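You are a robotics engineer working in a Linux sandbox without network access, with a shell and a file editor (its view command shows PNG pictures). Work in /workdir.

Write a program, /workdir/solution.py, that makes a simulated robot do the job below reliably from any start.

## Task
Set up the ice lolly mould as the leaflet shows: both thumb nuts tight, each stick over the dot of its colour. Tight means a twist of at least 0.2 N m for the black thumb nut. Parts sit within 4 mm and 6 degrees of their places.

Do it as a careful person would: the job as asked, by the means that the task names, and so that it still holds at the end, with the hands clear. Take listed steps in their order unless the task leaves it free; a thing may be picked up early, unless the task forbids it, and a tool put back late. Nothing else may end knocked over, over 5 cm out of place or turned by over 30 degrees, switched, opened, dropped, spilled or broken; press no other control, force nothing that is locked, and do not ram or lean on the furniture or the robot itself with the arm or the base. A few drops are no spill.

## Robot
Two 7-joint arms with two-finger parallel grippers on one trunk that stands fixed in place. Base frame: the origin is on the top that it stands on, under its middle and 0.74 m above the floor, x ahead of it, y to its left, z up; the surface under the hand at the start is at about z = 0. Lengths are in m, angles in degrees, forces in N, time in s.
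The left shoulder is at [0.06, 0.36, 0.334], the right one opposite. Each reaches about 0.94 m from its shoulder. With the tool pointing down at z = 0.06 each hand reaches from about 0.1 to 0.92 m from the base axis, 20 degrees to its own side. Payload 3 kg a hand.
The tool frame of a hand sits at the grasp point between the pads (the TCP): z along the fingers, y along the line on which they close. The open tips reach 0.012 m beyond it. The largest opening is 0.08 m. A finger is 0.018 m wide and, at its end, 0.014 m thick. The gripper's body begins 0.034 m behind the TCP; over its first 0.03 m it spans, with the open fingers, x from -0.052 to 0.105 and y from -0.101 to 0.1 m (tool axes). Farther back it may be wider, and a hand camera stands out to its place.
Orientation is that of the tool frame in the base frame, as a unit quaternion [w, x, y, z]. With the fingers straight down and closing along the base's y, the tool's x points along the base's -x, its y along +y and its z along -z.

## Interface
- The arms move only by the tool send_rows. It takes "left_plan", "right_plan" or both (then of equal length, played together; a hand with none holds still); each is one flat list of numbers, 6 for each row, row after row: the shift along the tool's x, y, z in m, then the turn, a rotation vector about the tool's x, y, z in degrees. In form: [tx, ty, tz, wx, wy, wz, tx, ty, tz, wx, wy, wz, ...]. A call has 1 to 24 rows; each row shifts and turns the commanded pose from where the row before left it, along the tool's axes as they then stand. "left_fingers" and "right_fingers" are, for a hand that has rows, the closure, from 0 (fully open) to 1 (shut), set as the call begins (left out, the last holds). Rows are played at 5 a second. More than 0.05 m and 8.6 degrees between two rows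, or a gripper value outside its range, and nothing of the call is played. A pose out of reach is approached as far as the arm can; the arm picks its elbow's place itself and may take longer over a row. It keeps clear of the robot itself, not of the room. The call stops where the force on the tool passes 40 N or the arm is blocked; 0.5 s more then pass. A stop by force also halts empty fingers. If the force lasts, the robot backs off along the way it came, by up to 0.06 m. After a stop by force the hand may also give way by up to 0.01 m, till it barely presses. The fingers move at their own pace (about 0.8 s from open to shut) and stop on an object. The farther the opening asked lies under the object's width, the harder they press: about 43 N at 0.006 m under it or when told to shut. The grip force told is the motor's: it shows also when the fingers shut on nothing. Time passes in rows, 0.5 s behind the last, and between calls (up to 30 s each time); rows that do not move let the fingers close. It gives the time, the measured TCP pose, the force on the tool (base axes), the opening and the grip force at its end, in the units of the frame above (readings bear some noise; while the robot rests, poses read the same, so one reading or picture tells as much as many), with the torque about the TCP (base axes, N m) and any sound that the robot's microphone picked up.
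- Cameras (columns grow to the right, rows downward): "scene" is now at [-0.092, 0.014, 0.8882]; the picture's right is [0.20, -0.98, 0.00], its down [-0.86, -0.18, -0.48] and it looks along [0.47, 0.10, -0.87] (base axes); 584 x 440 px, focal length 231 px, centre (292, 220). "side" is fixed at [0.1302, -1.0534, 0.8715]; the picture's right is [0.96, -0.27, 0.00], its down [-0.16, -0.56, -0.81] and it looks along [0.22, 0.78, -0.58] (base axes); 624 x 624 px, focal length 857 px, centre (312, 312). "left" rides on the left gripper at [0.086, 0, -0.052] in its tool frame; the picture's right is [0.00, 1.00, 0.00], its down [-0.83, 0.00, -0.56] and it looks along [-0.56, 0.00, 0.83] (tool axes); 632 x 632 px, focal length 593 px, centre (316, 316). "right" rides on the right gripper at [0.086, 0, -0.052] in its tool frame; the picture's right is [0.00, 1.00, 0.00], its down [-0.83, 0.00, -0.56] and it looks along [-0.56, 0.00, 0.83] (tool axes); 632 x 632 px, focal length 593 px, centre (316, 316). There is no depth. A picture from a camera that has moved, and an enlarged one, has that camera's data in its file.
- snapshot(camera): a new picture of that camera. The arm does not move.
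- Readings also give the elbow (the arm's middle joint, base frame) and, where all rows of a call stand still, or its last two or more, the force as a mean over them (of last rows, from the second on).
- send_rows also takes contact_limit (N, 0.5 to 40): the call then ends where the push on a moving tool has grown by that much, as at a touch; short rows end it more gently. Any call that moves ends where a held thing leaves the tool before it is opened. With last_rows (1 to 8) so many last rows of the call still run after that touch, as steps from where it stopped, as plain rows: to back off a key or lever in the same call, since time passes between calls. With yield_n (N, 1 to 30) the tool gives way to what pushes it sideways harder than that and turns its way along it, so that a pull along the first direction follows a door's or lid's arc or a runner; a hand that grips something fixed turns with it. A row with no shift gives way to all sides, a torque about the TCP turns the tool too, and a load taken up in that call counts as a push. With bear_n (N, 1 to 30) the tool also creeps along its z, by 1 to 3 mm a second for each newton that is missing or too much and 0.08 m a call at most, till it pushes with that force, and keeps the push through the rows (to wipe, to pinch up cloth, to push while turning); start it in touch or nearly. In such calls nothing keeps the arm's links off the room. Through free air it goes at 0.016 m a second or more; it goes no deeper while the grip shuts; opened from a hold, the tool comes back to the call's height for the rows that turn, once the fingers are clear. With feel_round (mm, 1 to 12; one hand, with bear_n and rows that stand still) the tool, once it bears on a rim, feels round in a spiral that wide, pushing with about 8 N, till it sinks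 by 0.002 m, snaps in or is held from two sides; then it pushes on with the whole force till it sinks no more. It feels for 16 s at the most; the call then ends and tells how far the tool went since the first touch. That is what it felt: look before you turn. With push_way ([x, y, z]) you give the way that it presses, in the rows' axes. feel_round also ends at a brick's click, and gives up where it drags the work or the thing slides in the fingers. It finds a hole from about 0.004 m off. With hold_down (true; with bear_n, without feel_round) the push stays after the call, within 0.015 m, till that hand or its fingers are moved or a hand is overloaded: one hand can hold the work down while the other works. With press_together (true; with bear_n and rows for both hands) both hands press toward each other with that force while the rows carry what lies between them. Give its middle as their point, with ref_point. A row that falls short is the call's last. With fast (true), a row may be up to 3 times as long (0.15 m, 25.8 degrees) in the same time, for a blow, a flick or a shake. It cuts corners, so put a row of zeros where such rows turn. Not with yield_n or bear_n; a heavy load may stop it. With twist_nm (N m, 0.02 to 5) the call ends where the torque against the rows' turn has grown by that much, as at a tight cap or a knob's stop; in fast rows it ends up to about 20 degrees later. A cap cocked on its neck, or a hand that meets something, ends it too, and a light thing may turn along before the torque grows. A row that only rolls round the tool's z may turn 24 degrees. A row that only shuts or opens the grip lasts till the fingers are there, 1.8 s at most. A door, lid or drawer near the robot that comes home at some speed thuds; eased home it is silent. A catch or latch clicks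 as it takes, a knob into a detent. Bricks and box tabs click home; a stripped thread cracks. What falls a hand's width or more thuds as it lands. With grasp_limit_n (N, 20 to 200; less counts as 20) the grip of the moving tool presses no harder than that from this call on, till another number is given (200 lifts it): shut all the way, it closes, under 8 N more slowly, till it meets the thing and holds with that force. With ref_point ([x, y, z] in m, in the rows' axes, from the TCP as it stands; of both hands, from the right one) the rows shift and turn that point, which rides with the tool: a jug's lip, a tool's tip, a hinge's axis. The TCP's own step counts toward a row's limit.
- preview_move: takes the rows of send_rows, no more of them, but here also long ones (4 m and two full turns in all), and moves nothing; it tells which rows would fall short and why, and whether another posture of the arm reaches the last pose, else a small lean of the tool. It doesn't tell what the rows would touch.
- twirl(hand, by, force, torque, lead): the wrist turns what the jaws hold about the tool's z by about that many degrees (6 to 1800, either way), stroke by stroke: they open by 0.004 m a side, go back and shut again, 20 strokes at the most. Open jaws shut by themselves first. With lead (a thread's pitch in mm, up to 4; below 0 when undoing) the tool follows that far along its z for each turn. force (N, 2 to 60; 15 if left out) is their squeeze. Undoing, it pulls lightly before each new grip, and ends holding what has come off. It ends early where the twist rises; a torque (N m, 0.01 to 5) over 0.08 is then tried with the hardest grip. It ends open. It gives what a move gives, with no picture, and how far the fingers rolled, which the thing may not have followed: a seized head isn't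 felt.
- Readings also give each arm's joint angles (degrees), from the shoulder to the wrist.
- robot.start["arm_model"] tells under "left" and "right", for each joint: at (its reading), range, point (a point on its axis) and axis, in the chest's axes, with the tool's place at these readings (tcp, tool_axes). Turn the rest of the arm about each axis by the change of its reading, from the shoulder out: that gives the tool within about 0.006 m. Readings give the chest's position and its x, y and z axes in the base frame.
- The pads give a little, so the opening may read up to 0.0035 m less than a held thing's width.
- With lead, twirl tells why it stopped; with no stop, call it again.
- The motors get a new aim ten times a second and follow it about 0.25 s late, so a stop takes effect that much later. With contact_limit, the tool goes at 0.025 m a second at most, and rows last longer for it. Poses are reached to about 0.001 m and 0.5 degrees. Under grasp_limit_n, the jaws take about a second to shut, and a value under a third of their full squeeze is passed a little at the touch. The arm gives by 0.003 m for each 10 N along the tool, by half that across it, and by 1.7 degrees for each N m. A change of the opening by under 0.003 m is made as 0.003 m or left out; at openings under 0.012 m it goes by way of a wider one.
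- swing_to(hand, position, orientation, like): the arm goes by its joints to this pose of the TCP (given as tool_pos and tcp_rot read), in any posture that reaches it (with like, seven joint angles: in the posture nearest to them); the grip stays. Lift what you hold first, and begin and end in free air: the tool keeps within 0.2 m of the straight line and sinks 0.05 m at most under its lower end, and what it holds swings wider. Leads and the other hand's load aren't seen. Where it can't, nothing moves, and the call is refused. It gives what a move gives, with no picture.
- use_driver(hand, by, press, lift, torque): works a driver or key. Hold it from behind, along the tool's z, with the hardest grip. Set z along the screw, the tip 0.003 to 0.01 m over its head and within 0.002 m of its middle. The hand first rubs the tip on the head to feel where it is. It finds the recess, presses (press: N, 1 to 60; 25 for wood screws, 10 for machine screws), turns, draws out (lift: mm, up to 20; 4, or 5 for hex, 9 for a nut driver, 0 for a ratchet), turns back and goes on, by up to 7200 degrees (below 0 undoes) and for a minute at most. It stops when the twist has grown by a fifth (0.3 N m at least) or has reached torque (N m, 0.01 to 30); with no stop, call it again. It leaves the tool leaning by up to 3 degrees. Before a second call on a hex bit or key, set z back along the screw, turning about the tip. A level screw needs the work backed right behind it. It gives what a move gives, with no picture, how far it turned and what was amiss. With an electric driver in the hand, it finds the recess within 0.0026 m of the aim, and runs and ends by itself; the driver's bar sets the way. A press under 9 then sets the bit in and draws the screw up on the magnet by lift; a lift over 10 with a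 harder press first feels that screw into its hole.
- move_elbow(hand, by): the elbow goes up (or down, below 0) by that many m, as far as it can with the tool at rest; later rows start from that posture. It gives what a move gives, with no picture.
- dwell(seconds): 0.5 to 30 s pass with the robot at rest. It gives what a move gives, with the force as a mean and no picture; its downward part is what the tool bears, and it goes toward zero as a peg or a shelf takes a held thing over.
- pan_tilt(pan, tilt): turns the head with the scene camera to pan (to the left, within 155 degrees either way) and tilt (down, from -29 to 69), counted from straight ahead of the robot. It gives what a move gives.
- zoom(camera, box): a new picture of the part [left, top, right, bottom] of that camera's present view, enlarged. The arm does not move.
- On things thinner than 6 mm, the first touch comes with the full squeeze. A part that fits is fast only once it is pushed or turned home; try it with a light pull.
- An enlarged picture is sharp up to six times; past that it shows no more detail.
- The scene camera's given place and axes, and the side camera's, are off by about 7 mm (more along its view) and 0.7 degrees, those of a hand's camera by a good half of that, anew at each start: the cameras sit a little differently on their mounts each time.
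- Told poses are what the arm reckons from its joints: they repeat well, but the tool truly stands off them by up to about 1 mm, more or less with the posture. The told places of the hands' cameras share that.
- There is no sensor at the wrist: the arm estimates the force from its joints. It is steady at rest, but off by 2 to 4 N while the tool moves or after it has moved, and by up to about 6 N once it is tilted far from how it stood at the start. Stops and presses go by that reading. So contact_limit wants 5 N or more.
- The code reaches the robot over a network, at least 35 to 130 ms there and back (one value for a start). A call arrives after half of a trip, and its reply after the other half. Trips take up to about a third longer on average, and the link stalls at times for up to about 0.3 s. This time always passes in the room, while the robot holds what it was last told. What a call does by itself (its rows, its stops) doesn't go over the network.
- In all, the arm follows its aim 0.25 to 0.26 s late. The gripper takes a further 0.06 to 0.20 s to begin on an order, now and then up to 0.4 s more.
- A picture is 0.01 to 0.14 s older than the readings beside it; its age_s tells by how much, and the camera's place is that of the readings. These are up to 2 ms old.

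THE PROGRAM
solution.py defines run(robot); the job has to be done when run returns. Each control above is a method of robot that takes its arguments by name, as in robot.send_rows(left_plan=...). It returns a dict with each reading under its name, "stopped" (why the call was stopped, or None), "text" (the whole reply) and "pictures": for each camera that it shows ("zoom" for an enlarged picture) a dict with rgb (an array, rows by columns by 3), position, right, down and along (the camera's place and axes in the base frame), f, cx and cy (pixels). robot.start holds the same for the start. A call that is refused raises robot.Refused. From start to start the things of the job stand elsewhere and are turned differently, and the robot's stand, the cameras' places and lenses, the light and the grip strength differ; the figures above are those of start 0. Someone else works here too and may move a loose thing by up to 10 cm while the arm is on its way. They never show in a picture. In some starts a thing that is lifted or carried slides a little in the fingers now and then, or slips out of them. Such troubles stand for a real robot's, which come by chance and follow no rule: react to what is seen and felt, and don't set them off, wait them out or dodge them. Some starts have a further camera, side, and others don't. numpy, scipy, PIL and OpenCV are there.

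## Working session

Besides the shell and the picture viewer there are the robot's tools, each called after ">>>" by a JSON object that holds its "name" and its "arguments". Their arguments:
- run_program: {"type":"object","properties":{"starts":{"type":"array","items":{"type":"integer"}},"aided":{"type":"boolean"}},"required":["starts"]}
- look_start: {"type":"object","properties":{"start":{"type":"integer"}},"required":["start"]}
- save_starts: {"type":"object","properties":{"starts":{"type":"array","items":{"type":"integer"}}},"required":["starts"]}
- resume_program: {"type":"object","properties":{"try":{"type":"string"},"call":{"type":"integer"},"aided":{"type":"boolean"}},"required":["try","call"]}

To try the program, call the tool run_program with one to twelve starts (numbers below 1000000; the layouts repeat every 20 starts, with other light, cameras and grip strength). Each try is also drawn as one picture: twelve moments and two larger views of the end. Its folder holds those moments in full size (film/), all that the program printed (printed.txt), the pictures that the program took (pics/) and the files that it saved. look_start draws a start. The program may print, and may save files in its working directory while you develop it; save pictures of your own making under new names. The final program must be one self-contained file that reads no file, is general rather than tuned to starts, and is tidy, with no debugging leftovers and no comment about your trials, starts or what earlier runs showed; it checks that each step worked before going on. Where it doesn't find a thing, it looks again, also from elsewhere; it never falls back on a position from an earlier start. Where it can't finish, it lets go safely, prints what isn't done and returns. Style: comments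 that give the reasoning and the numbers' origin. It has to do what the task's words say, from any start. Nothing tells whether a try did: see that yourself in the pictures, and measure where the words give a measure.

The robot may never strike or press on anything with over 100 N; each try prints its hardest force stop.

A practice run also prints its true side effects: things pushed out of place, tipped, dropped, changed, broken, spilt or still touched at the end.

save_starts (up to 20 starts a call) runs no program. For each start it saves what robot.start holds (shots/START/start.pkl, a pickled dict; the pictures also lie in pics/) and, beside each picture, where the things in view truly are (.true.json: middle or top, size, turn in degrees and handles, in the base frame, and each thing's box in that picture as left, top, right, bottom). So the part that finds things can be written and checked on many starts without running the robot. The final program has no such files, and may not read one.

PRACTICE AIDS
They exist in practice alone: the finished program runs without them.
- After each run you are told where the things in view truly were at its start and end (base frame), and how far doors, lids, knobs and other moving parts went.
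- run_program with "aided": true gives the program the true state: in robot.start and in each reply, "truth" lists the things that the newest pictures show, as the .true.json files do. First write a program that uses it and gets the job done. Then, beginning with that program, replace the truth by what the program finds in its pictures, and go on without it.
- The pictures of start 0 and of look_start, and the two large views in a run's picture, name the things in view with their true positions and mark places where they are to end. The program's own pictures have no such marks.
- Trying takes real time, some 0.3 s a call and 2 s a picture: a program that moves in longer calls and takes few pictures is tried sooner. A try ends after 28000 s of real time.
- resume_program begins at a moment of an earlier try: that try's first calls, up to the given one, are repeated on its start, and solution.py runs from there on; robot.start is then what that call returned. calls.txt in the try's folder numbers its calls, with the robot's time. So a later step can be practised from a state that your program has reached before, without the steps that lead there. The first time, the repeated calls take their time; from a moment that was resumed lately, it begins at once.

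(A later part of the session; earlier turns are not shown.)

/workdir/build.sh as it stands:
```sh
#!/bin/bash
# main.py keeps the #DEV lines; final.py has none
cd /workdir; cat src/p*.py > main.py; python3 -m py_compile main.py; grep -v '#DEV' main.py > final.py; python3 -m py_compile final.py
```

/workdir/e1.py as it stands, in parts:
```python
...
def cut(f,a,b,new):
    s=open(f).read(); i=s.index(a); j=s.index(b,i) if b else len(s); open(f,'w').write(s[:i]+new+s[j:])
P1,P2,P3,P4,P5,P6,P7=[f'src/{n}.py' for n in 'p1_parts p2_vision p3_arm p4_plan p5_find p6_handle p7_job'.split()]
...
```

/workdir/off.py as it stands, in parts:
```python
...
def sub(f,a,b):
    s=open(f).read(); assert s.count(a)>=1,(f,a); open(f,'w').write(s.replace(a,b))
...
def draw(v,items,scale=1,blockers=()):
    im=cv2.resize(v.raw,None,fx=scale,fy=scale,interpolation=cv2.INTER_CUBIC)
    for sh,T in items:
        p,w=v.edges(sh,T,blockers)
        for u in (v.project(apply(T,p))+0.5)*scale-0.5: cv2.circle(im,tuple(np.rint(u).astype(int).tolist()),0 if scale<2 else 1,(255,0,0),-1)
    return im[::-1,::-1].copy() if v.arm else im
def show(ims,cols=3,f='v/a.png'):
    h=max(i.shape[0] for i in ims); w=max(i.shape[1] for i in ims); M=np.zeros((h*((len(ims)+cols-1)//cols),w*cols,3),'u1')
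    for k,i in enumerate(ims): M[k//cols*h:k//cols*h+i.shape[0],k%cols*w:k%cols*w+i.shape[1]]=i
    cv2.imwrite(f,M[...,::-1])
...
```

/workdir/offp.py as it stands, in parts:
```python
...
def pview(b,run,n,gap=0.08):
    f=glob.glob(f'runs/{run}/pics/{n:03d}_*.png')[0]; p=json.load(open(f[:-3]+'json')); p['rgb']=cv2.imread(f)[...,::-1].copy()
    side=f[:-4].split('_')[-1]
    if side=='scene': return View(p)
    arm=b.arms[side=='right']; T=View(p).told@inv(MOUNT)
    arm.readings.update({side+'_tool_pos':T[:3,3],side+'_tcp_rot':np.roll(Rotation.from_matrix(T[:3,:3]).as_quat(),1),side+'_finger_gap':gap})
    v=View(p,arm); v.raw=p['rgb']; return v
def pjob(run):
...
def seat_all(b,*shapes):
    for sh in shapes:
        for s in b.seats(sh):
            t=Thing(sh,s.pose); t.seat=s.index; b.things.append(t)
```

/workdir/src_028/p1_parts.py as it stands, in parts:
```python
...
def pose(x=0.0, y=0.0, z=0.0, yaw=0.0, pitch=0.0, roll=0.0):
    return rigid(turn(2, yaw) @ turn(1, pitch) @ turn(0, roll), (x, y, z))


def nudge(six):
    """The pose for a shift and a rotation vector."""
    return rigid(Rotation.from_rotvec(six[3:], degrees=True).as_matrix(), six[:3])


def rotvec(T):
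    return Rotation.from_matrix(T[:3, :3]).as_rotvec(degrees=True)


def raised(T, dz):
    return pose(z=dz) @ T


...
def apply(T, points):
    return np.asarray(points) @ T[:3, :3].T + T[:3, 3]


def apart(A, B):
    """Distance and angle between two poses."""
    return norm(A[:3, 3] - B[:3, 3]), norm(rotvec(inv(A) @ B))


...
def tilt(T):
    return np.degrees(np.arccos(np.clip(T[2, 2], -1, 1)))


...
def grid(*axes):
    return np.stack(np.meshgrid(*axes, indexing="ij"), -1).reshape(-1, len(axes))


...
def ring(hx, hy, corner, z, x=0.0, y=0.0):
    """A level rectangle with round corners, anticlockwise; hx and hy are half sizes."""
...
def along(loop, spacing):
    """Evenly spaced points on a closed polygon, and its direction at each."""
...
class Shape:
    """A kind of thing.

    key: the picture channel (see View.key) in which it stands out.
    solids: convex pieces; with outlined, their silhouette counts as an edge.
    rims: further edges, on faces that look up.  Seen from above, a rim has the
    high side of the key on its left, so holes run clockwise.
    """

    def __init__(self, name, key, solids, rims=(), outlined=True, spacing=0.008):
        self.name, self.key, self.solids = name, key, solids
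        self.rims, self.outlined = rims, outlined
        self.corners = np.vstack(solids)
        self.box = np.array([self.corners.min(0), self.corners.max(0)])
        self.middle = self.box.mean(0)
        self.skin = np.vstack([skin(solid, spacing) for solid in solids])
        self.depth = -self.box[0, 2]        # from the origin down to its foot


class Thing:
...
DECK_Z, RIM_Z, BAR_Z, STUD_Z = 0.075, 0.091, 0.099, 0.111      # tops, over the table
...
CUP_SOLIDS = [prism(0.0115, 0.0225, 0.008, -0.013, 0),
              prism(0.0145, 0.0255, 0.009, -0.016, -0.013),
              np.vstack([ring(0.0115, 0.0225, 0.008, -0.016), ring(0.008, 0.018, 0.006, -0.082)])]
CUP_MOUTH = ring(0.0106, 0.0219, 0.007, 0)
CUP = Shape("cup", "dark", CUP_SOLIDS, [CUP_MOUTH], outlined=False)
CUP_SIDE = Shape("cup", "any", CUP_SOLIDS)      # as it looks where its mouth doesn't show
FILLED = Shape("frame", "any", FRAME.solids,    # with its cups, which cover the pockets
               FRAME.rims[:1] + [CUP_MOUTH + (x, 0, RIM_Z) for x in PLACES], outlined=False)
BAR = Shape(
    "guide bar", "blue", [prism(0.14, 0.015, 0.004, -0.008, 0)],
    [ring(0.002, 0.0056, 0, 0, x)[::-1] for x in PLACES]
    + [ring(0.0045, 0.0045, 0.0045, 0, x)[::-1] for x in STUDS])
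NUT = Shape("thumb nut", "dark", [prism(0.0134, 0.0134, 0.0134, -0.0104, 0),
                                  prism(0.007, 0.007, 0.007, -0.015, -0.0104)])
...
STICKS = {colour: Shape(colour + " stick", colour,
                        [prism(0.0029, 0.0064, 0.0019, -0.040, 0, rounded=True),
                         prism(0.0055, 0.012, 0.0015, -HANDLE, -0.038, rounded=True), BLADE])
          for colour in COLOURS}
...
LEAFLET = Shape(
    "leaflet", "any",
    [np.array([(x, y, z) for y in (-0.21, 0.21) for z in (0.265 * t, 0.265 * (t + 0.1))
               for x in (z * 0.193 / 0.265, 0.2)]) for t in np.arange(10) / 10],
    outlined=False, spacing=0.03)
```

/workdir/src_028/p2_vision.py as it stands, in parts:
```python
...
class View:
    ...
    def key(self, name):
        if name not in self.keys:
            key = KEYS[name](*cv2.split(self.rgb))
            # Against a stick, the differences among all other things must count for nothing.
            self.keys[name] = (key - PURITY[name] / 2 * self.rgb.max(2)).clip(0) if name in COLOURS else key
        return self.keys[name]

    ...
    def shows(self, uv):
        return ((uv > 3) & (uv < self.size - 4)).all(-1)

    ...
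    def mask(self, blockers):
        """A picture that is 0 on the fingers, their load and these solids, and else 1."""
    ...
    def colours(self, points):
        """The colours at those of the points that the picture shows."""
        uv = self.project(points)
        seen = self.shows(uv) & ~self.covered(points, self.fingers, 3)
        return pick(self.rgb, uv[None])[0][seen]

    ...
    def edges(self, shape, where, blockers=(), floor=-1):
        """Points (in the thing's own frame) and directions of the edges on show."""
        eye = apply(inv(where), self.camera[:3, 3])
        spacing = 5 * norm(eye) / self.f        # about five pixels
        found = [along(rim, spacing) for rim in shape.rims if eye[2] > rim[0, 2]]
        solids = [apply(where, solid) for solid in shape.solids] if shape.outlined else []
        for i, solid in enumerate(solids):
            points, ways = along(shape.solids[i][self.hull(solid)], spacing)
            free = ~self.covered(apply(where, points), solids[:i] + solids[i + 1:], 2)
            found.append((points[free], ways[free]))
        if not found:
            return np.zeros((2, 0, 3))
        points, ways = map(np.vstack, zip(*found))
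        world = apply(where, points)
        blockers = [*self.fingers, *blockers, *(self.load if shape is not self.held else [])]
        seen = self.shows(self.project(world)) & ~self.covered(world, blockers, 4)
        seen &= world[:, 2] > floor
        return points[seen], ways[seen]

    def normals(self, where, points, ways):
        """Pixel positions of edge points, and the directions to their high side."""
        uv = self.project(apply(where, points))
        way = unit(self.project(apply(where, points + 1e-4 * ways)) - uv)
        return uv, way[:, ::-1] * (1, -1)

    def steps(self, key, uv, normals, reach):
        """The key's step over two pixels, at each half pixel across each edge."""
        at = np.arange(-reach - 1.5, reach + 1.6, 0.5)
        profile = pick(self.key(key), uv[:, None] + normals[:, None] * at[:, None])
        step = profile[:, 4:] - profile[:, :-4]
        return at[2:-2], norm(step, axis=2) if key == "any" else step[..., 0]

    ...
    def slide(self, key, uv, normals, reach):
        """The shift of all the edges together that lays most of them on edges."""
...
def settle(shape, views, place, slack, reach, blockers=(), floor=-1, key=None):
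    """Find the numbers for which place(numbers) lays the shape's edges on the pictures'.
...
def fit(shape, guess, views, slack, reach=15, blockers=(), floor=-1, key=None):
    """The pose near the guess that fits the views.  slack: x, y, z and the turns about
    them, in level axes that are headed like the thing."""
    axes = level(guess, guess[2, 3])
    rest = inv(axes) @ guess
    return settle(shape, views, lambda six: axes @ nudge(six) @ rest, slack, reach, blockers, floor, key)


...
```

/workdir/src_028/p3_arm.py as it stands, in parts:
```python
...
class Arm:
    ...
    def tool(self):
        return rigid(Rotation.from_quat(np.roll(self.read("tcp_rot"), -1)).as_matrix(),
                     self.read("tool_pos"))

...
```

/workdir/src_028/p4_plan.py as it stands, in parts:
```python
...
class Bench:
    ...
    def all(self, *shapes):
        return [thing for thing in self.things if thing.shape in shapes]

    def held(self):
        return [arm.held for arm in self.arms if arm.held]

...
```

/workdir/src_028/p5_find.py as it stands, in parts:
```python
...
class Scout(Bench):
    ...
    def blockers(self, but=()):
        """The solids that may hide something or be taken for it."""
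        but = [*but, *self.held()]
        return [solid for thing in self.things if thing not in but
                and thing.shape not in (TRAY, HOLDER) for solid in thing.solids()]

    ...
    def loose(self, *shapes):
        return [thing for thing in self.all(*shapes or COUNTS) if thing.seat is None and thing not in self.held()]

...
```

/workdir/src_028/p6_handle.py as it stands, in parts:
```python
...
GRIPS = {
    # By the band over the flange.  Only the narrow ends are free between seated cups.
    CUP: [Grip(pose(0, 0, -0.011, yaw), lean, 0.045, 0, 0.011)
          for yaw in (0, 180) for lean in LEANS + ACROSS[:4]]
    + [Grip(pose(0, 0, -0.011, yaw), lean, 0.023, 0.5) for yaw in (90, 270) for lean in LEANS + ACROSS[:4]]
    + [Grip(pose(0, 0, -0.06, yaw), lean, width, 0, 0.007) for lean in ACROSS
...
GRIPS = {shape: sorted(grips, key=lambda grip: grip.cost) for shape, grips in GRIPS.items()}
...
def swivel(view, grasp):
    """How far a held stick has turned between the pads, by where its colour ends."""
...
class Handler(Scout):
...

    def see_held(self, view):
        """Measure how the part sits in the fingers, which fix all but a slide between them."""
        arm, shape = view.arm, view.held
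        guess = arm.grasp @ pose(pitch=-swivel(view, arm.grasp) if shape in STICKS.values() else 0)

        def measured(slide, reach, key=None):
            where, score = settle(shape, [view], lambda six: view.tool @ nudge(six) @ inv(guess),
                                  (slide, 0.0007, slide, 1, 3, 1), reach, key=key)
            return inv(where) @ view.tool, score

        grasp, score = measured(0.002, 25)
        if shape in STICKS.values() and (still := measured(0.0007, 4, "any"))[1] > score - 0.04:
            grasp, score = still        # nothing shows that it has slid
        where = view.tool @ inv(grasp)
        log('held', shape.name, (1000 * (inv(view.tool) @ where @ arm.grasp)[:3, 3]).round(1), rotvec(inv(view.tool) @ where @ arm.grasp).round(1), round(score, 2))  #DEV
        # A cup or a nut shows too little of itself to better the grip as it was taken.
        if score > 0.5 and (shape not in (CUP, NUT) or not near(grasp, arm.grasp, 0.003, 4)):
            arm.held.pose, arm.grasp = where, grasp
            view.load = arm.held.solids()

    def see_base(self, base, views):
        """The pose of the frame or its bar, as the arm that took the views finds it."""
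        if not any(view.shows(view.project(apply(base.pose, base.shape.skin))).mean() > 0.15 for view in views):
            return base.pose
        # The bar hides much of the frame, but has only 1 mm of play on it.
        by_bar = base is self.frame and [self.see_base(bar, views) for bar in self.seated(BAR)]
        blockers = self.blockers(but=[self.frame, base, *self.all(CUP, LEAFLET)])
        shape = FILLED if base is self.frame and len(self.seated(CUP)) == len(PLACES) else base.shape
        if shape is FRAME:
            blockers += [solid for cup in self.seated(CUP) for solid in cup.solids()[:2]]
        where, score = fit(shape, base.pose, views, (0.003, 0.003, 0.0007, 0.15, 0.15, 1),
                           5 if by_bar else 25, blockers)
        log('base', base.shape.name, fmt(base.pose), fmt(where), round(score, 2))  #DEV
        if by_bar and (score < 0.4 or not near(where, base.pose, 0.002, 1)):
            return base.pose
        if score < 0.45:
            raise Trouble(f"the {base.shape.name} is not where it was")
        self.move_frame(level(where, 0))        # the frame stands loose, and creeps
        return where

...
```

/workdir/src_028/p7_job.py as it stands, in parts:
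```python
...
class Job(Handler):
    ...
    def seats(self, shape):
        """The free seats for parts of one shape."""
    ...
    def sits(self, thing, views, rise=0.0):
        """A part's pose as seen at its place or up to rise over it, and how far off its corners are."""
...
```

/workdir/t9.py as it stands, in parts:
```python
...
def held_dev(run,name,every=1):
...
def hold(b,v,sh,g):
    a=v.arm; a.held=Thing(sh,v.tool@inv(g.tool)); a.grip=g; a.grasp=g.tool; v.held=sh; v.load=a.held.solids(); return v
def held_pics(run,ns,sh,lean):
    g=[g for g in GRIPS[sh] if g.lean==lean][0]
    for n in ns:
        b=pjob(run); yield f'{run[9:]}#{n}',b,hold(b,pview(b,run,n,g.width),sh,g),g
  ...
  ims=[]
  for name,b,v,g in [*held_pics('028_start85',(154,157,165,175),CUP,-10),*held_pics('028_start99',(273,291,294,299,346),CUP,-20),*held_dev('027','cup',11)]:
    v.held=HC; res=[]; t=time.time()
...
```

View /workdir/v/a.png

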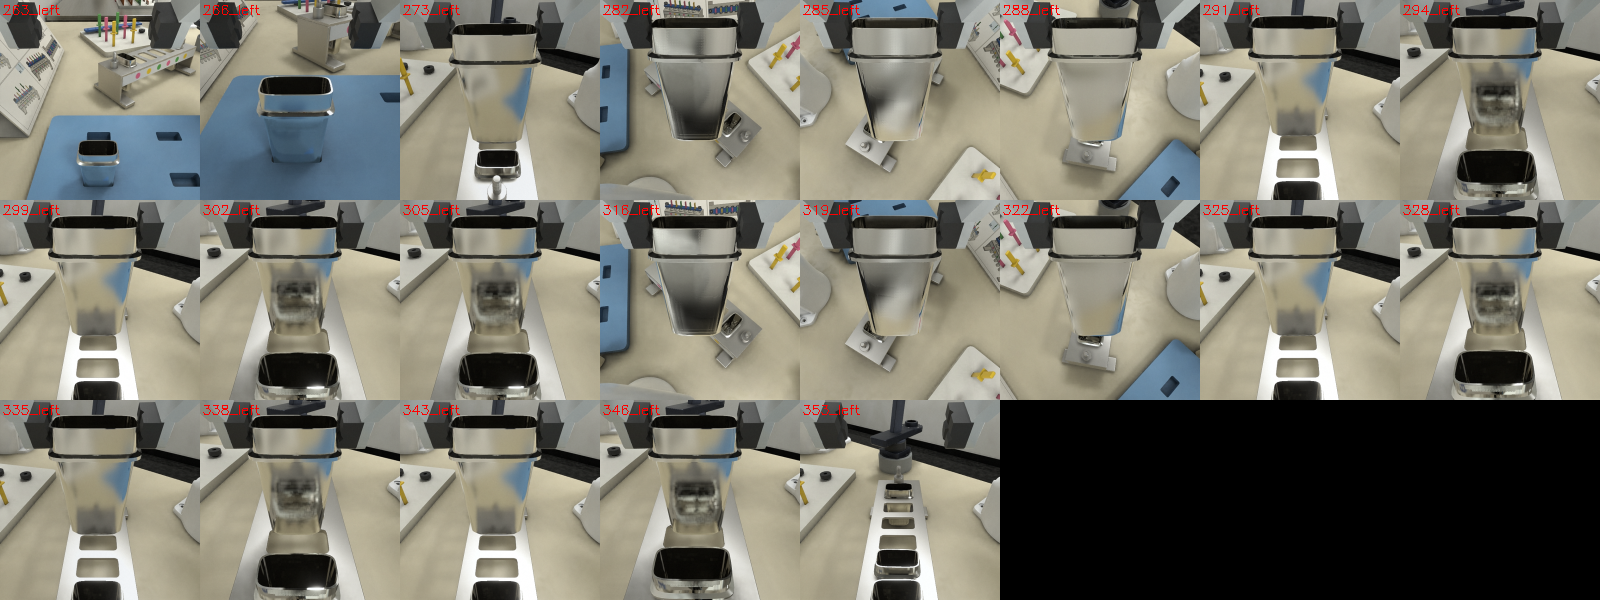

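```bash
cd /workdir && export OMP_NUM_THREADS=1 && sed -i 's/(154,157,165,175)/(154,157,163,175)/' t9.py && python t9.py
```

```text
85#154 -10 best 0.79 from -9: pitch -8.1 x -1.2 z -1.6 | next 0.70 -3 -4.6 | zero 0.44 0 0.6 0.4s
85#157 -10 best 0.89 from -6: pitch -7.4 x 2.5 z -3.9 | next 0.72 -12 -9.8 | zero 0.47 0 -1.6 0.4s
85#163 -10 best 0.77 from -9: pitch -8.3 x -1.2 z -1.6 | next 0.69 -3 -4.2 | zero 0.46 0 1.2 0.4s
85#175 -10 best 0.82 from -6: pitch -8.0 x 2.8 z -4.2 | next 0.65 -3 -3.7 | zero 0.56 0 -2.3 0.4s
99#273 -20 best 0.82 from -3: pitch 0.3 x -1.7 z 1.5 | next 0.66 9 6.5 | zero 0.82 0 0.3 0.4s
99#291 -20 best 0.83 from 0: pitch -2.1 x -2.2 z -2.3 | next 0.61 12 15.2 | zero 0.83 0 -2.1 0.4s
99#294 -20 best 0.83 from -6: pitch -3.4 x -2.7 z -1.9 | next 0.59 -12 -11.4 | zero 0.81 0 -1.9 0.4s
99#299 -20 best 0.83 from 0: pitch -2.0 x -2.2 z -2.2 | next 0.59 12 15.2 | zero 0.83 0 -2.0 0.4s
99#346 -20 best 0.79 from -3: pitch -3.7 x -2.5 z -2.3 | next 0.54 -18 -18.8 | zero 0.78 0 -2.5 0.4s
60#71 0 best 0.75 from 0: pitch -1.1 x 1.5 z -0.5 | next 0.70 3 1.4 | zero 0.75 0 -1.1 0.4s
60#207 10 best 0.77 from 0: pitch -0.4 x 0.7 z -0.4 | next 0.66 -6 -5.0 | zero 0.77 0 -0.4 0.4s
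62#198 25 best 0.76 from 0: pitch 0.1 x 0.7 z -0.5 | next 0.73 -12 -11.9 | zero 0.76 0 0.1 0.4s
63#181 -10 best 0.71 from 0: pitch -0.4 x -0.1 z 0.4 | next 0.68 6 6.7 | zero 0.71 0 -0.4 0.4s
64#169 10 best 0.73 from -3: pitch -0.4 x -0.2 z -0.2 | next 0.71 3 2.4 | zero 0.71 0 -0.3 0.4s
65#163 -10 best 0.79 from 0: pitch -0.3 x 0.4 z -1.2 | next 0.69 6 6.7 | zero 0.79 0 -0.3 0.4s
68#157 10 best 0.84 from 3: pitch 0.8 x 1.4 z -0.3 | next 0.62 6 4.9 | zero 0.82 0 0.6 0.4s
69#120 0 best 0.81 from -6: pitch -2.7 x -0.0 z 0.7 | next 0.73 -3 0.3 | zero 0.69 0 0.6 0.4s
70#119 0 best 0.82 from -6: pitch -2.3 x 0.4 z 1.4 | next 0.72 3 2.2 | zero 0.71 0 2.1 0.4s
71#104 0 best 0.79 from 0: pitch -1.6 x 2.9 z -1.8 | next 0.67 3 5.6 | zero 0.79 0 -1.6 0.4s
76#93 0 best 0.83 from 0: pitch -0.7 x 0.6 z -0.7 | next 0.66 -6 -4.3 | zero 0.83 0 -0.7 0.4s
77#97 0 best 0.83 from 0: pitch 1.1 x -1.3 z -0.1 | next 0.74 -3 -2.0 | zero 0.83 0 1.1 0.4s
78#74 0 best 0.85 from 0: pitch -0.3 x -0.4 z 0.0 | next 0.72 3 4.0 | zero 0.85 0 -0.3 0.3s
78#233 30 best 0.79 from 0: pitch 0.4 x -0.2 z 1.1 | next 0.77 -21 -20.5 | zero 0.79 0 0.4 0.3s
```

View /workdir/v/a.png

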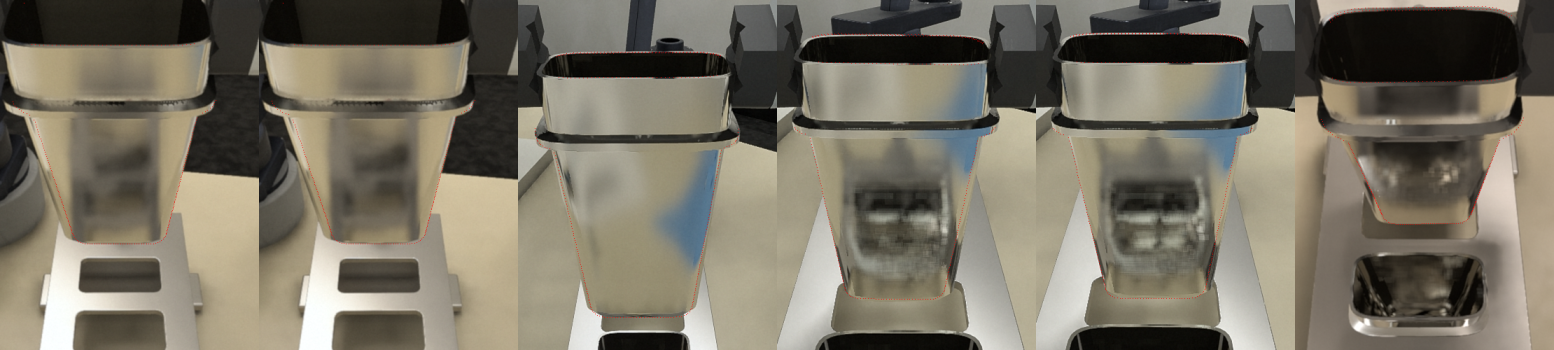

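```bash
cd /workdir && export OMP_NUM_THREADS=1 && cat e1.py | head -20 && cat > e2.py <<'E'
from e1 import *
sub(P1,'''    high side of the key on its left, so holes run clockwise.
''','''    high side of the key on its left, so holes run clockwise.
    belts: anticlockwise edges round the outside, of which the near half shows.
''')
sub(P1,'''rims=(), outlined=True, spacing=0.008):''','''rims=(), belts=(), outlined=True, spacing=0.008):''')
sub(P1,'''self.rims, self.outlined = rims, outlined''','''self.rims, self.belts, self.outlined = rims, belts, outlined''')
sub(P2,'''        solids = [apply(where, solid) for solid in shape.solids] if shape.outlined else []
''','''        for points, ways in (along(belt, spacing) for belt in shape.belts):
            facing = np.cross(ways, eye - points)[:, 2] < 0
            found.append((points[facing], ways[facing]))
        solids = [apply(where, solid) for solid in shape.solids] if shape.outlined else []
''')
sub(P2,'''(self.load if shape is not self.held else [])''','''(self.load if self.held and shape.name != self.held.name else [])''')
E
python e2.py && ./build.sh && cat > t10.py <<'E'
from t9 import *
D=[*held_pics('028_start85',(154,157,163,175),CUP,-10),*held_dev('027','cup',3)]
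B=[ring(.0115,.0225,.008,-.013),ring(.0145,.0255,.009,-.013),ring(.0145,.0255,.009,-.016)]
for nm,belts in (('none',[]),('all',B),('outer',B[1:]),('low',B[2:]))[int(sys.argv[1])::2]:
  HC=Shape('cup','any',CUP_SOLIDS,[CUP_MOUTH],belts); E=[]
  for name,b,v,g in D:
    res=[]
    for p in range(-15,16,3):
        guess=g.tool@pose(pitch=-p)
        w,s=settle(HC,[v],lambda six:v.tool@nudge(six)@inv(guess),(.003,.0007,.003,1,3,1),25)
        L=g.tool@inv(v.tool)@w; res.append((s-abs(rotvec(L)[1])/200,s,rotvec(L)[1],*(apply(L,(0,0,-.082))-(0,0,-.082))[::2]*1e3))
    E.append(max(res)[1:])
  E=np.array(E); print(nm,E[:4].round(1).tolist(),'\n  mean',E[4:].mean(0),'sd',E[4:].std(0),'max',np.abs(E[4:]).max(0),'minscore',E[:,0].min())
E
python t10.py 0 & python t10.py 1; wait
```

```text
from off import sub
import re
def cut(f,a,b,new):
    s=open(f).read(); i=s.index(a); j=s.index(b,i) if b else len(s); open(f,'w').write(s[:i]+new+s[j:])
P1,P2,P3,P4,P5,P6,P7=[f'src/{n}.py' for n in 'p1_parts p2_vision p3_arm p4_plan p5_find p6_handle p7_job'.split()]
if __name__=='__main__':
  sub(P1,'import itertools\n','import functools\nimport itertools\n')
  sub(P1,'''CUP = Shape("cup", "dark", CUP_SOLIDS, [CUP_MOUTH], outlined=False)
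''','''CUP = Shape("cup", "dark", CUP_SOLIDS, [CUP_MOUTH], outlined=False)
CUP_SIDE = Shape("cup", "any", CUP_SOLIDS)      # as it looks where its mouth doesn't show
''')
  sub(P2,'''            self.keys[name] = KEYS[name](*cv2.split(self.rgb))
''','''            key = KEYS[name](*cv2.split(self.rgb))
            # Against a stick, the differences among all other things must count for nothing.
            self.keys[name] = (key - PURITY[name] / 2 * self.rgb.max(2)).clip(0) if name in COLOURS else key
''')
  sub(P2,'''    def edges(self, shape''','''    def aspect(self, shape, where):
        """The shape as this camera has it: from under 20 degrees a cup's mouth is a sliver."""
        eye = unit(apply(inv(where), self.camera[:3, 3]))
        return CUP_SIDE if shape is CUP and (eye[2] < 0.34 or tilt(where) > 25) else shape
none [[0.8, -8.1, 12.9, 2.6], [0.9, -7.4, 7.8, 4.2], [0.8, -8.3, 13.0, 2.7], [0.8, -8.0, 8.2, 4.5]] 
  mean [ 0.782 -0.633  0.816  0.178] sd [0.056 2.103 3.216 0.809] max [ 0.873 13.55  20.561  2.448] minscore 0.5895316804407713
outer [[0.6, -4.9, 6.0, 2.5], [0.7, -7.4, 7.8, 4.1], [0.6, -3.0, 4.6, 3.7], [0.7, -7.9, 8.2, 4.4]] 
  mean [ 0.7   -0.127 -0.149  0.498] sd [0.054 2.657 3.631 0.717] max [ 0.828 13.41  20.386  2.903] minscore 0.5412474849094567
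all [[0.7, -8.5, 13.4, 2.1], [0.7, -7.3, 7.8, 4.1], [0.7, -8.7, 13.4, 2.3], [0.7, -7.9, 8.3, 4.4]] 
  mean [ 0.697 -0.566  0.2    0.469] sd [0.05  1.024 1.343 0.7  ] max [0.804 4.104 5.75  2.527] minscore 0.5421903052064632
low [[0.7, -4.0, 6.8, 1.4], [0.8, -7.3, 7.8, 4.1], [0.7, -3.7, 6.6, 1.2], [0.8, -7.2, 9.1, 3.4]] 
  mean [ 0.775 -0.482  0.506  0.216] sd [0.05  1.968 3.038 0.717] max [ 0.872 13.469 20.487  3.023] minscore 0.586046511627907
```

```bash
cd /workdir && export OMP_NUM_THREADS=1 && cat > e2.py <<'E'
from e1 import *
sub(P1,'''FILLED = Shape(''','''CUP_CLOSE = Shape("cup", "any", CUP_SOLIDS, [CUP_MOUTH],        # and in the hand, with the flange's edges
                  [ring(0.0115, 0.0225, 0.008, -0.013)] + [ring(0.0145, 0.0255, 0.009, z) for z in (-0.013, -0.016)])
FILLED = Shape(''')
cut(P6,'    def see_held(','    def see_base(','''    def see_held(self, view):
        """Measure how the part sits in the fingers, which fix all but a slide and a swivel between them."""
        arm, shape = view.arm, view.held
        stick = shape in STICKS.values()

        def measured(guess, slack, reach, key=None):
            where, score = settle(CUP_CLOSE if shape is CUP else shape, [view],
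                                  lambda six: view.tool @ nudge(six) @ inv(guess), slack, reach, key=key)
            return score, inv(where) @ view.tool

        angles = [swivel(view, arm.grasp)] if stick else range(-15, 16, 3)
        options = [measured(arm.grasp @ pose(x, 0, z, pitch=-angle), (0.002, 0.0007, 0.002, 1, 3, 1), 25)
                   for angle in angles for x, z in ((0, 0), (0.003, -0.002), (-0.003, 0.002))]     # along the view
        score, grasp = max(options, key=lambda option: option[0] - np.dot(apart(option[1], arm.grasp), (5, 0.004)))
        still = measured(arm.grasp, (0.0007, 0.0007, 0.0007, 1, 3 if stick else 0.7, 1), 6, "any" if stick else None)
        view.info = score, still[0]  #DEV
        # A cup or a nut shows too little of itself to better the grip as it was taken.
        if still[0] > score - 0.06:         # nothing shows that it has slid
            score, grasp = still[0], arm.grasp if shape in (CUP, NUT) else still[1]
        log('held', shape.name, (1000 * (inv(grasp) @ arm.grasp)[:3, 3]).round(1), rotvec(inv(grasp) @ arm.grasp).round(1), np.round(view.info, 2))  #DEV
        if score > 0.5:
            arm.held.pose, arm.grasp = view.tool @ inv(grasp), grasp
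            view.load = arm.held.solids()

''')
E
python e2.py && ./build.sh && cat > t10.py <<'E'
# perturb the believed grasp, see whether see_held comes back
from t9 import *
rng=np.random.default_rng(1)
for nm in sys.argv[1:]:
  D=list(held_dev('027',nm,{'cup':5,'nut':2,'bar':2,'stick':3}[nm])); E=[];F=[];t=time.time()
  for name,b,v,g in D:
    a=v.arm; sh=v.held; foot=sh.corners[sh.corners[:,2]<.001-sh.depth]
    b.see_held(v); ref=a.grasp; err=lambda T:norm(apply(T@inv(a.grasp),foot)-foot,axis=1).max()*1e3
    E.append(err(g.tool)); i0=v.info
    if sh in(CUP,NUT): ref=g.tool
    d=rng.uniform(-1,1,3)*(.004,.004,10); a.grasp=ref@pose(d[0],0,d[1],pitch=d[2]); e0=err(ref); b.see_held(v); F.append(err(ref))
    if F[-1]>2.5 or E[-1]>2.5: print(' ',nm,name,g.lean,'nom %.1f'%E[-1],np.round(i0,2),'pert',(d*(1e3,1e3,1)).round(1),'%.1f -> %.1f'%(e0,F[-1]),np.round(v.info,2))
  print(nm,len(D),'nominal',np.percentile(E,(50,90,100)).round(1),'perturbed',np.percentile(F,(50,75,90,100)).round(1),'%.1fs'%((time.time()-t)/2/len(D)))
E
python t10.py cup bar & python t10.py nut stick; wait
```

```text
  nut 60#260 0 nom 0.0 [0.81 0.79] pert [ 3.6 -1.5 -1.5] 3.6 -> 3.6 [0.8  0.75]
  nut 60#417 25 nom 0.0 [0.33 0.27] pert [ 2.6 -0.7  1. ] 3.0 -> 3.0 [0.35 0.17]
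  nut 63#271 0 nom 0.9 [0.96 0.81] pert [-2.4 -1.9  5. ] 2.8 -> 2.8 [1. 0.]
  nut 63#391 0 nom 4.9 [0.57 0.46] pert [-1.8 -0.1  9.6] 1.6 -> 4.8 [0.53 0.  ]
  nut 64#400 0 nom 2.7 [0.88 0.76] pert [-1.8 -2.7  9.4] 4.1 -> 0.9 [0.93 0.  ]
  nut 70#277 0 nom 3.7 [0.65 0.41] pert [ 2.3 -2.5  6. ] 5.0 -> 3.1 [0.54 0.37]
  nut 71#373 25 nom 1.0 [0.73 0.62] pert [ 2.9  3.  -0.6] 4.1 -> 3.3 [0.67 0.  ]
  nut 71#379 25 nom 0.0 [0. 0.] pert [-1.8 -3.9  2.9] 4.1 -> 4.1 [0. 0.]
  nut 71#507 50 nom 1.2 [0.59 0.51] pert [-2.3  1.1  6.1] 3.1 -> 5.4 [0.68 0.44]
  nut 78#294 20 nom 0.0 [0.97 0.92] pert [ 1.5 -2.6 -2.1] 3.2 -> 3.2 [0.97 0.92]
  nut 78#452 0 nom 3.3 [0.88 0.67] pert [-4.  -1.9 -1.6] 4.8 -> 4.0 [0.84 0.  ]
  nut 78#458 0 nom 1.9 [0.91 0.81] pert [-3.2  1.1 -2.4] 4.0 -> 7.8 [0.9  0.62]
nut 33 nominal [0.  2.6 4.9] perturbed [1.8 3.1 4.1 7.8] 0.4s
  stick 65#672 0 nom 0.7 [1.   0.99] pert [-3.1 -2.4 -4.3] 10.6 -> 2.5 [0.95 0.74]
  stick 78#571 10 nom 0.4 [1.   0.99] pert [-1.5 -0.8  8.8] 13.1 -> 7.6 [0.99 0.97]
stick 24 nominal [0.7 1.3 1.9] perturbed [0.6 1.4 2.1 7.6] 0.1s
  cup 60#204 10 nom 0.0 [0.73 0.74] pert [ 2.6 -0.7  1. ] 4.1 -> 3.0 [0.72 0.45]
  cup 62#174 10 nom 4.4 [0.8  0.66] pert [-1.4  2.3 -3.9] 7.3 -> 4.4 [0.8  0.54]
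  cup 64#117 0 nom 0.0 [0.71 0.75] pert [3.7 1.8 0.8] 5.2 -> 3.0 [0.72 0.44]
  cup 64#172 10 nom 0.0 [0.77 0.71] pert [-1.8 -2.7  9.4] 12.4 -> 7.6 [0.73 0.32]
  cup 68#205 20 nom 3.1 [0.75 0.69] pert [ 0.7 -1.9  6.8] 10.8 -> 3.1 [0.77 0.51]
  cup 69#96 0 nom 0.0 [0.7  0.69] pert [0.1 0.1 5.1] 7.4 -> 7.4 [0.71 0.65]
  cup 70#74 0 nom 0.0 [0.75 0.73] pert [ 2.3 -2.5  6. ] 11.6 -> 11.6 [0.75 0.7 ]
  cup 71#131 -10 nom 0.0 [0.68 0.63] pert [-1.8 -3.9  2.9] 5.7 -> 2.6 [0.73 0.33]
  cup 76#93 0 nom 0.0 [0.75 0.74] pert [-2.3  1.1  6.1] 6.8 -> 2.5 [0.78 0.63]
  cup 77#145 -10 nom 0.0 [0.74 0.72] pert [-3.8  1.4  8.4] 8.5 -> 3.0 [0.74 0.53]
  cup 78#101 0 nom 5.0 [0.7  0.63] pert [-2.   2.1 -5.8] 10.7 -> 1.4 [0.69 0.43]
  cup 78#171 -20 nom 0.0 [0.73 0.68] pert [ 2.7 -3.5  6.5] 13.8 -> 4.1 [0.68 0.47]
cup 29 nominal [0.  2.3 5. ] perturbed [ 2.1  3.   5.  11.6] 1.0s
bar 25 nominal [1.1 1.4 1.7] perturbed [0.1 0.2 0.3 0.4] 0.8s
```

```bash
cd /workdir && export OMP_NUM_THREADS=1
cat > t11.py <<'E'
from t9 import *
dev._L=sys.stdout
run='028_start92'; b=pjob(run); seat_all(b,CUP,BAR); bar=b.all(BAR)[0]
g=[g for g in GRIPS[NUT] if g.lean==0][0]
V=[hold(b,pview(b,run,n,.026),NUT,g) for n in (646,649)]
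print(tilt(V[0].tool))
for vs in (V[:1],V[1:],V):
    w,s=fit(BAR,bar.pose,vs,(.003,.003,.0007,.15,.15,1),25); print(fmt(w),s, fit(BAR,bar.pose,vs,(.003,.003,.0007,.15,.15,1),25,key='any')[1])
    w2,s=fit(BAR,bar.pose,vs,(.003,.003,.002,1,1,1),25); print('  ',fmt(w2),s)
show([draw(v,[(BAR,w)]) for v in V],2)
E
python t11.py
```

```text
169.73834220406758
(346.5 207.0 99.0 y89.5 t0.0) 0.6902356902356902 0.9595959595959596
   (346.6 207.0 99.0 y89.5 t0.4) 0.6902356902356902
(346.9 207.1 98.5 y89.4 t0.0) 0.29914529914529914 0.9121813031161473
   (347.1 207.1 98.2 y89.5 t0.3) 0.2979942693409742
(346.7 207.0 98.8 y89.5 t0.0) 0.43538461538461537 0.9261538461538461
   (346.8 207.0 98.7 y89.6 t0.2) 0.44049459041731065
```

View /workdir/v/a.png

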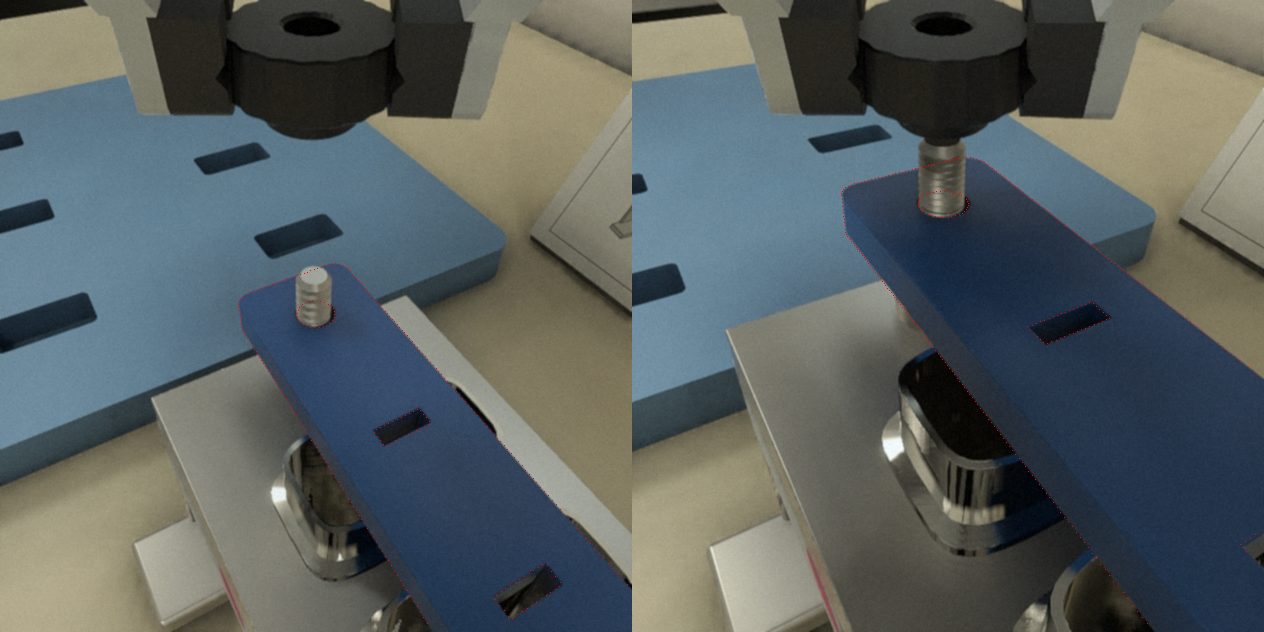

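```bash
cd /workdir && export OMP_NUM_THREADS=1 && cat > t11.py <<'E'
from t9 import *
dev._L=sys.stdout; ims=[]
for run,n in (('028_start95',711),('028_start81',769)):
    b=pjob(run); seat_all(b,CUP,BAR); bar=b.all(BAR)[0]; v=pview(b,run,n,.015); sh=STICKS['green']
    seat=min(b.seats(sh),key=lambda s:norm((s.pose-v.tool)[:2,3])); t=Thing(sh,seat.pose); b.things.append(t)
    t.pose=b.see_base(bar,[v])@seat.local
    for z in np.arange(0,.061,.008): w,s=fit(sh,raised(t.pose,z),[v],(.001,.001,.003,2,2,2),20,floor=BAR_Z); print('   ',z,fmt(inv(t.pose)@w),round(s,2))
    f,off=b.sits(t,[v],seat.deep)
dev._L=None
E=[]
for nm in ('stick','nut'):
  for name,b,v,g in held_dev('027',nm,2):
    bar=b.all(BAR)[0]; bl=b.blockers(but=[b.frame,bar,*b.all(CUP,LEAFLET),*b.loose()])
    w,s=fit(BAR,bar.pose,[v],(.003,.003,.0007,.15,.15,1),25,bl); w2,s2=fit(BAR,w,[v],(.003,.003,.0007,.15,.15,1),3,bl,key='any')
    p=np.r_[v.tool[:2,3],BAR_Z]; E.append([*(apply(w2@inv(w),p)-p)*1e3,s,s2])
E=np.array(E); print(E.mean(0),E.std(0),np.abs(E).max(0),E.min(0))
E
python t11.py
```

```text
base guide bar (323.8 -174.7 99.0 y90.0 t0.0) (325.1 -176.6 98.8 y90.0 t0.0) 0.5
    0.0 (2.9 0.3 0.5 y0.6 t0.5) 1.0
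    0.008 (1.7 0.0 5.4 y0.1 t2.5) 0.88
    0.016 (1.4 0.3 14.9 y-0.5 t3.5) 0.72
    0.024 (0.8 0.1 23.5 y0.8 t3.1) 0.38
    0.032 (0.9 0.4 30.7 y0.3 t2.7) 0.32
    0.04 (0.9 0.2 39.7 y0.6 t2.7) 0.25
    0.048 (2.0 0.1 49.0 y-0.1 t2.1) 0.32
    0.056 (1.9 0.2 56.0 y-0.3 t1.9) 0.32
sits green stick (2.9 0.3 0.5 y0.6 t0.5) 3.3 1.0
base guide bar (281.2 -210.4 99.0 y91.8 t0.0) (281.2 -210.9 97.4 y91.9 t0.0) 0.7
    0.0 (0.0 0.0 -0.0 y-0.0 t0.0) 0.0
    0.008 (0.6 0.4 4.8 y-0.8 t1.2) 0.84
    0.016 (0.4 0.6 10.1 y-0.6 t2.0) 0.8
    0.024 (-0.7 1.5 22.8 y-1.5 t3.7) 0.4
    0.032 (-0.3 0.5 31.2 y-3.1 t1.7) 0.33
    0.04 (-0.6 0.4 39.1 y-0.3 t1.9) 0.23
    0.048 (0.4 0.3 47.6 y-0.8 t1.3) 0.21
    0.056 (0.4 0.3 55.8 y-0.2 t1.2) 0.18
sits green stick (0.6 0.4 4.8 y-0.8 t1.2) 5.1 0.84
[-0.013 -0.015  0.034  0.93   0.973] [0.065 0.095 0.182 0.063 0.027] [0.365 0.536 0.976 1.    1.   ] [-0.365 -0.536 -0.647  0.664  0.867]
```

```bash
cd /workdir && export OMP_NUM_THREADS=1 && cat > t11.py <<'E'
from t9 import *
run,n='028_start81',769
b=pjob(run); seat_all(b,CUP,BAR); bar=b.all(BAR)[0]; v=pview(b,run,n,.015); sh=STICKS['green']
seat=min(b.seats(sh),key=lambda s:norm((s.pose-v.tool)[:2,3]))
P=b.see_base(bar,[v])@seat.local
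pts,ways=v.edges(sh,P,(),BAR_Z); uv,nn=v.normals(P,pts,ways); print(len(pts))
s=v.slide('green',uv,nn,20); print(s); at,step=v.steps('green',uv+s,nn,8); print(step.max(1).round(0)); print(v.colours(apply(P,grid([0],[0],(-.03,-.02,-.01,0)))))
E
python t11.py
```

```text
43
[-8.  1.]
[22. 22. 17. 13. 11. 11. 15. 13. 15. 15. 25. 23. 22. 19. 18. 16. 16. 16. 16. 16. 16. 17. 18. 19. 16. 16. 18. 16. 14. 16. 18. 18. 20. 21. 23. 24. 23. 22. 23. 23. 22. 22.
 20.]
[[ 65.247 101.565  69.059]
 [ 56.646  98.797  58.449]
 [ 53.199  90.268  55.589]
 [ 46.956  76.804  53.517]]
```

```bash
cd /workdir && export OMP_NUM_THREADS=1 && cat > t11.py <<'E'
from t9 import *
def drift(a,b):
    e=[np.tanh(np.abs(np.gradient(np.log(10-v.key('dark')),axis=0))/0.1) for v in (a,b)]
    m=1-a.mask([]); l,a.load=a.load,[]; m=cv2.dilate(m*a.mask([]),np.ones((9,1))); a.load=l
    t=(e[0]-e[0][m>0].mean())*m
    c=np.array([(np.roll(e[1],-k,0)*t).sum() for k in range(-60,61)])/(t*t).sum()
    return int(c.argmax()-60),round(float(c.max()),2),round(float(c[58:63].max()),2)
for nm in ('cup','nut'):
    D=list(held_dev('027',nm)); R=[];X=[]
    for (n1,_,v1,g1),(n2,_,v2,g2) in zip(D,D[1:]):
        if n1[:2]==n2[:2] and g1 is g2 and v1.arm.side==v2.arm.side: (R if int(n2[3:])-int(n1[3:])<6 else X).append(drift(v1,v2))
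    R=np.array(R); print(nm,len(R),np.unique(R[:,0],return_counts=True),R[:,2].min(),X)
for run,ns,sh,lean in (('028_start99',(273,282,288,291,294,299,302,325,335,343),CUP,-20),('028_start85',(124,128,154,157,163),CUP,-10),('028_start92',(646,649,655,658,675,678,694,713,733,752,771,794),NUT,-10)):
    V=[x[2] for x in held_pics(run,ns,sh,lean)]; print(run,[(n,drift(a,b)) for n,a,b in zip(ns[1:],V,V[1:])])
E
python t11.py
```

```text
cup 72 (array([0.]), array([72])) 0.49 [(4, 0.66, 0.47), (2, 0.73, 0.73), (0, 0.69, 0.69), (3, 0.72, 0.69), (1, 0.68, 0.68), (8, 0.63, 0.19), (-2, 0.62, 0.62), (-4, 0.35, 0.29), (0, 0.64, 0.64), (-8, 0.52, 0.1), (-4, 0.59, 0.44), (8, 0.52, 0.23)]
nut 38 (array([0.]), array([38])) 0.55 [(-1, 0.66, 0.66), (-2, 0.63, 0.63), (-2, 0.64, 0.64), (3, 0.58, 0.48)]
028_start99 [(282, (19, 0.64, 0.04)), (288, (0, 0.55, 0.55)), (291, (0, 0.59, 0.59)), (294, (0, 0.7, 0.7)), (299, (0, 0.58, 0.58)), (302, (0, 0.7, 0.7)), (325, (0, 0.62, 0.62)), (335, (0, 0.89, 0.89)), (343, (0, 0.94, 0.94))]
028_start85 [(128, (0, 0.63, 0.63)), (154, (2, 0.35, 0.35)), (157, (0, 0.69, 0.69)), (163, (0, 0.57, 0.57))]
028_start92 [(649, (0, 0.75, 0.75)), (655, (4, 0.34, 0.29)), (658, (0, 0.84, 0.84)), (675, (0, 0.82, 0.82)), (678, (0, 0.82, 0.82)), (694, (0, 0.83, 0.83)), (713, (0, 0.86, 0.86)), (733, (-21, 0.63, 0.03)), (752, (1, 0.72, 0.72)), (771, (1, 0.67, 0.67)), (794, (1, 0.7, 0.7))]
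```

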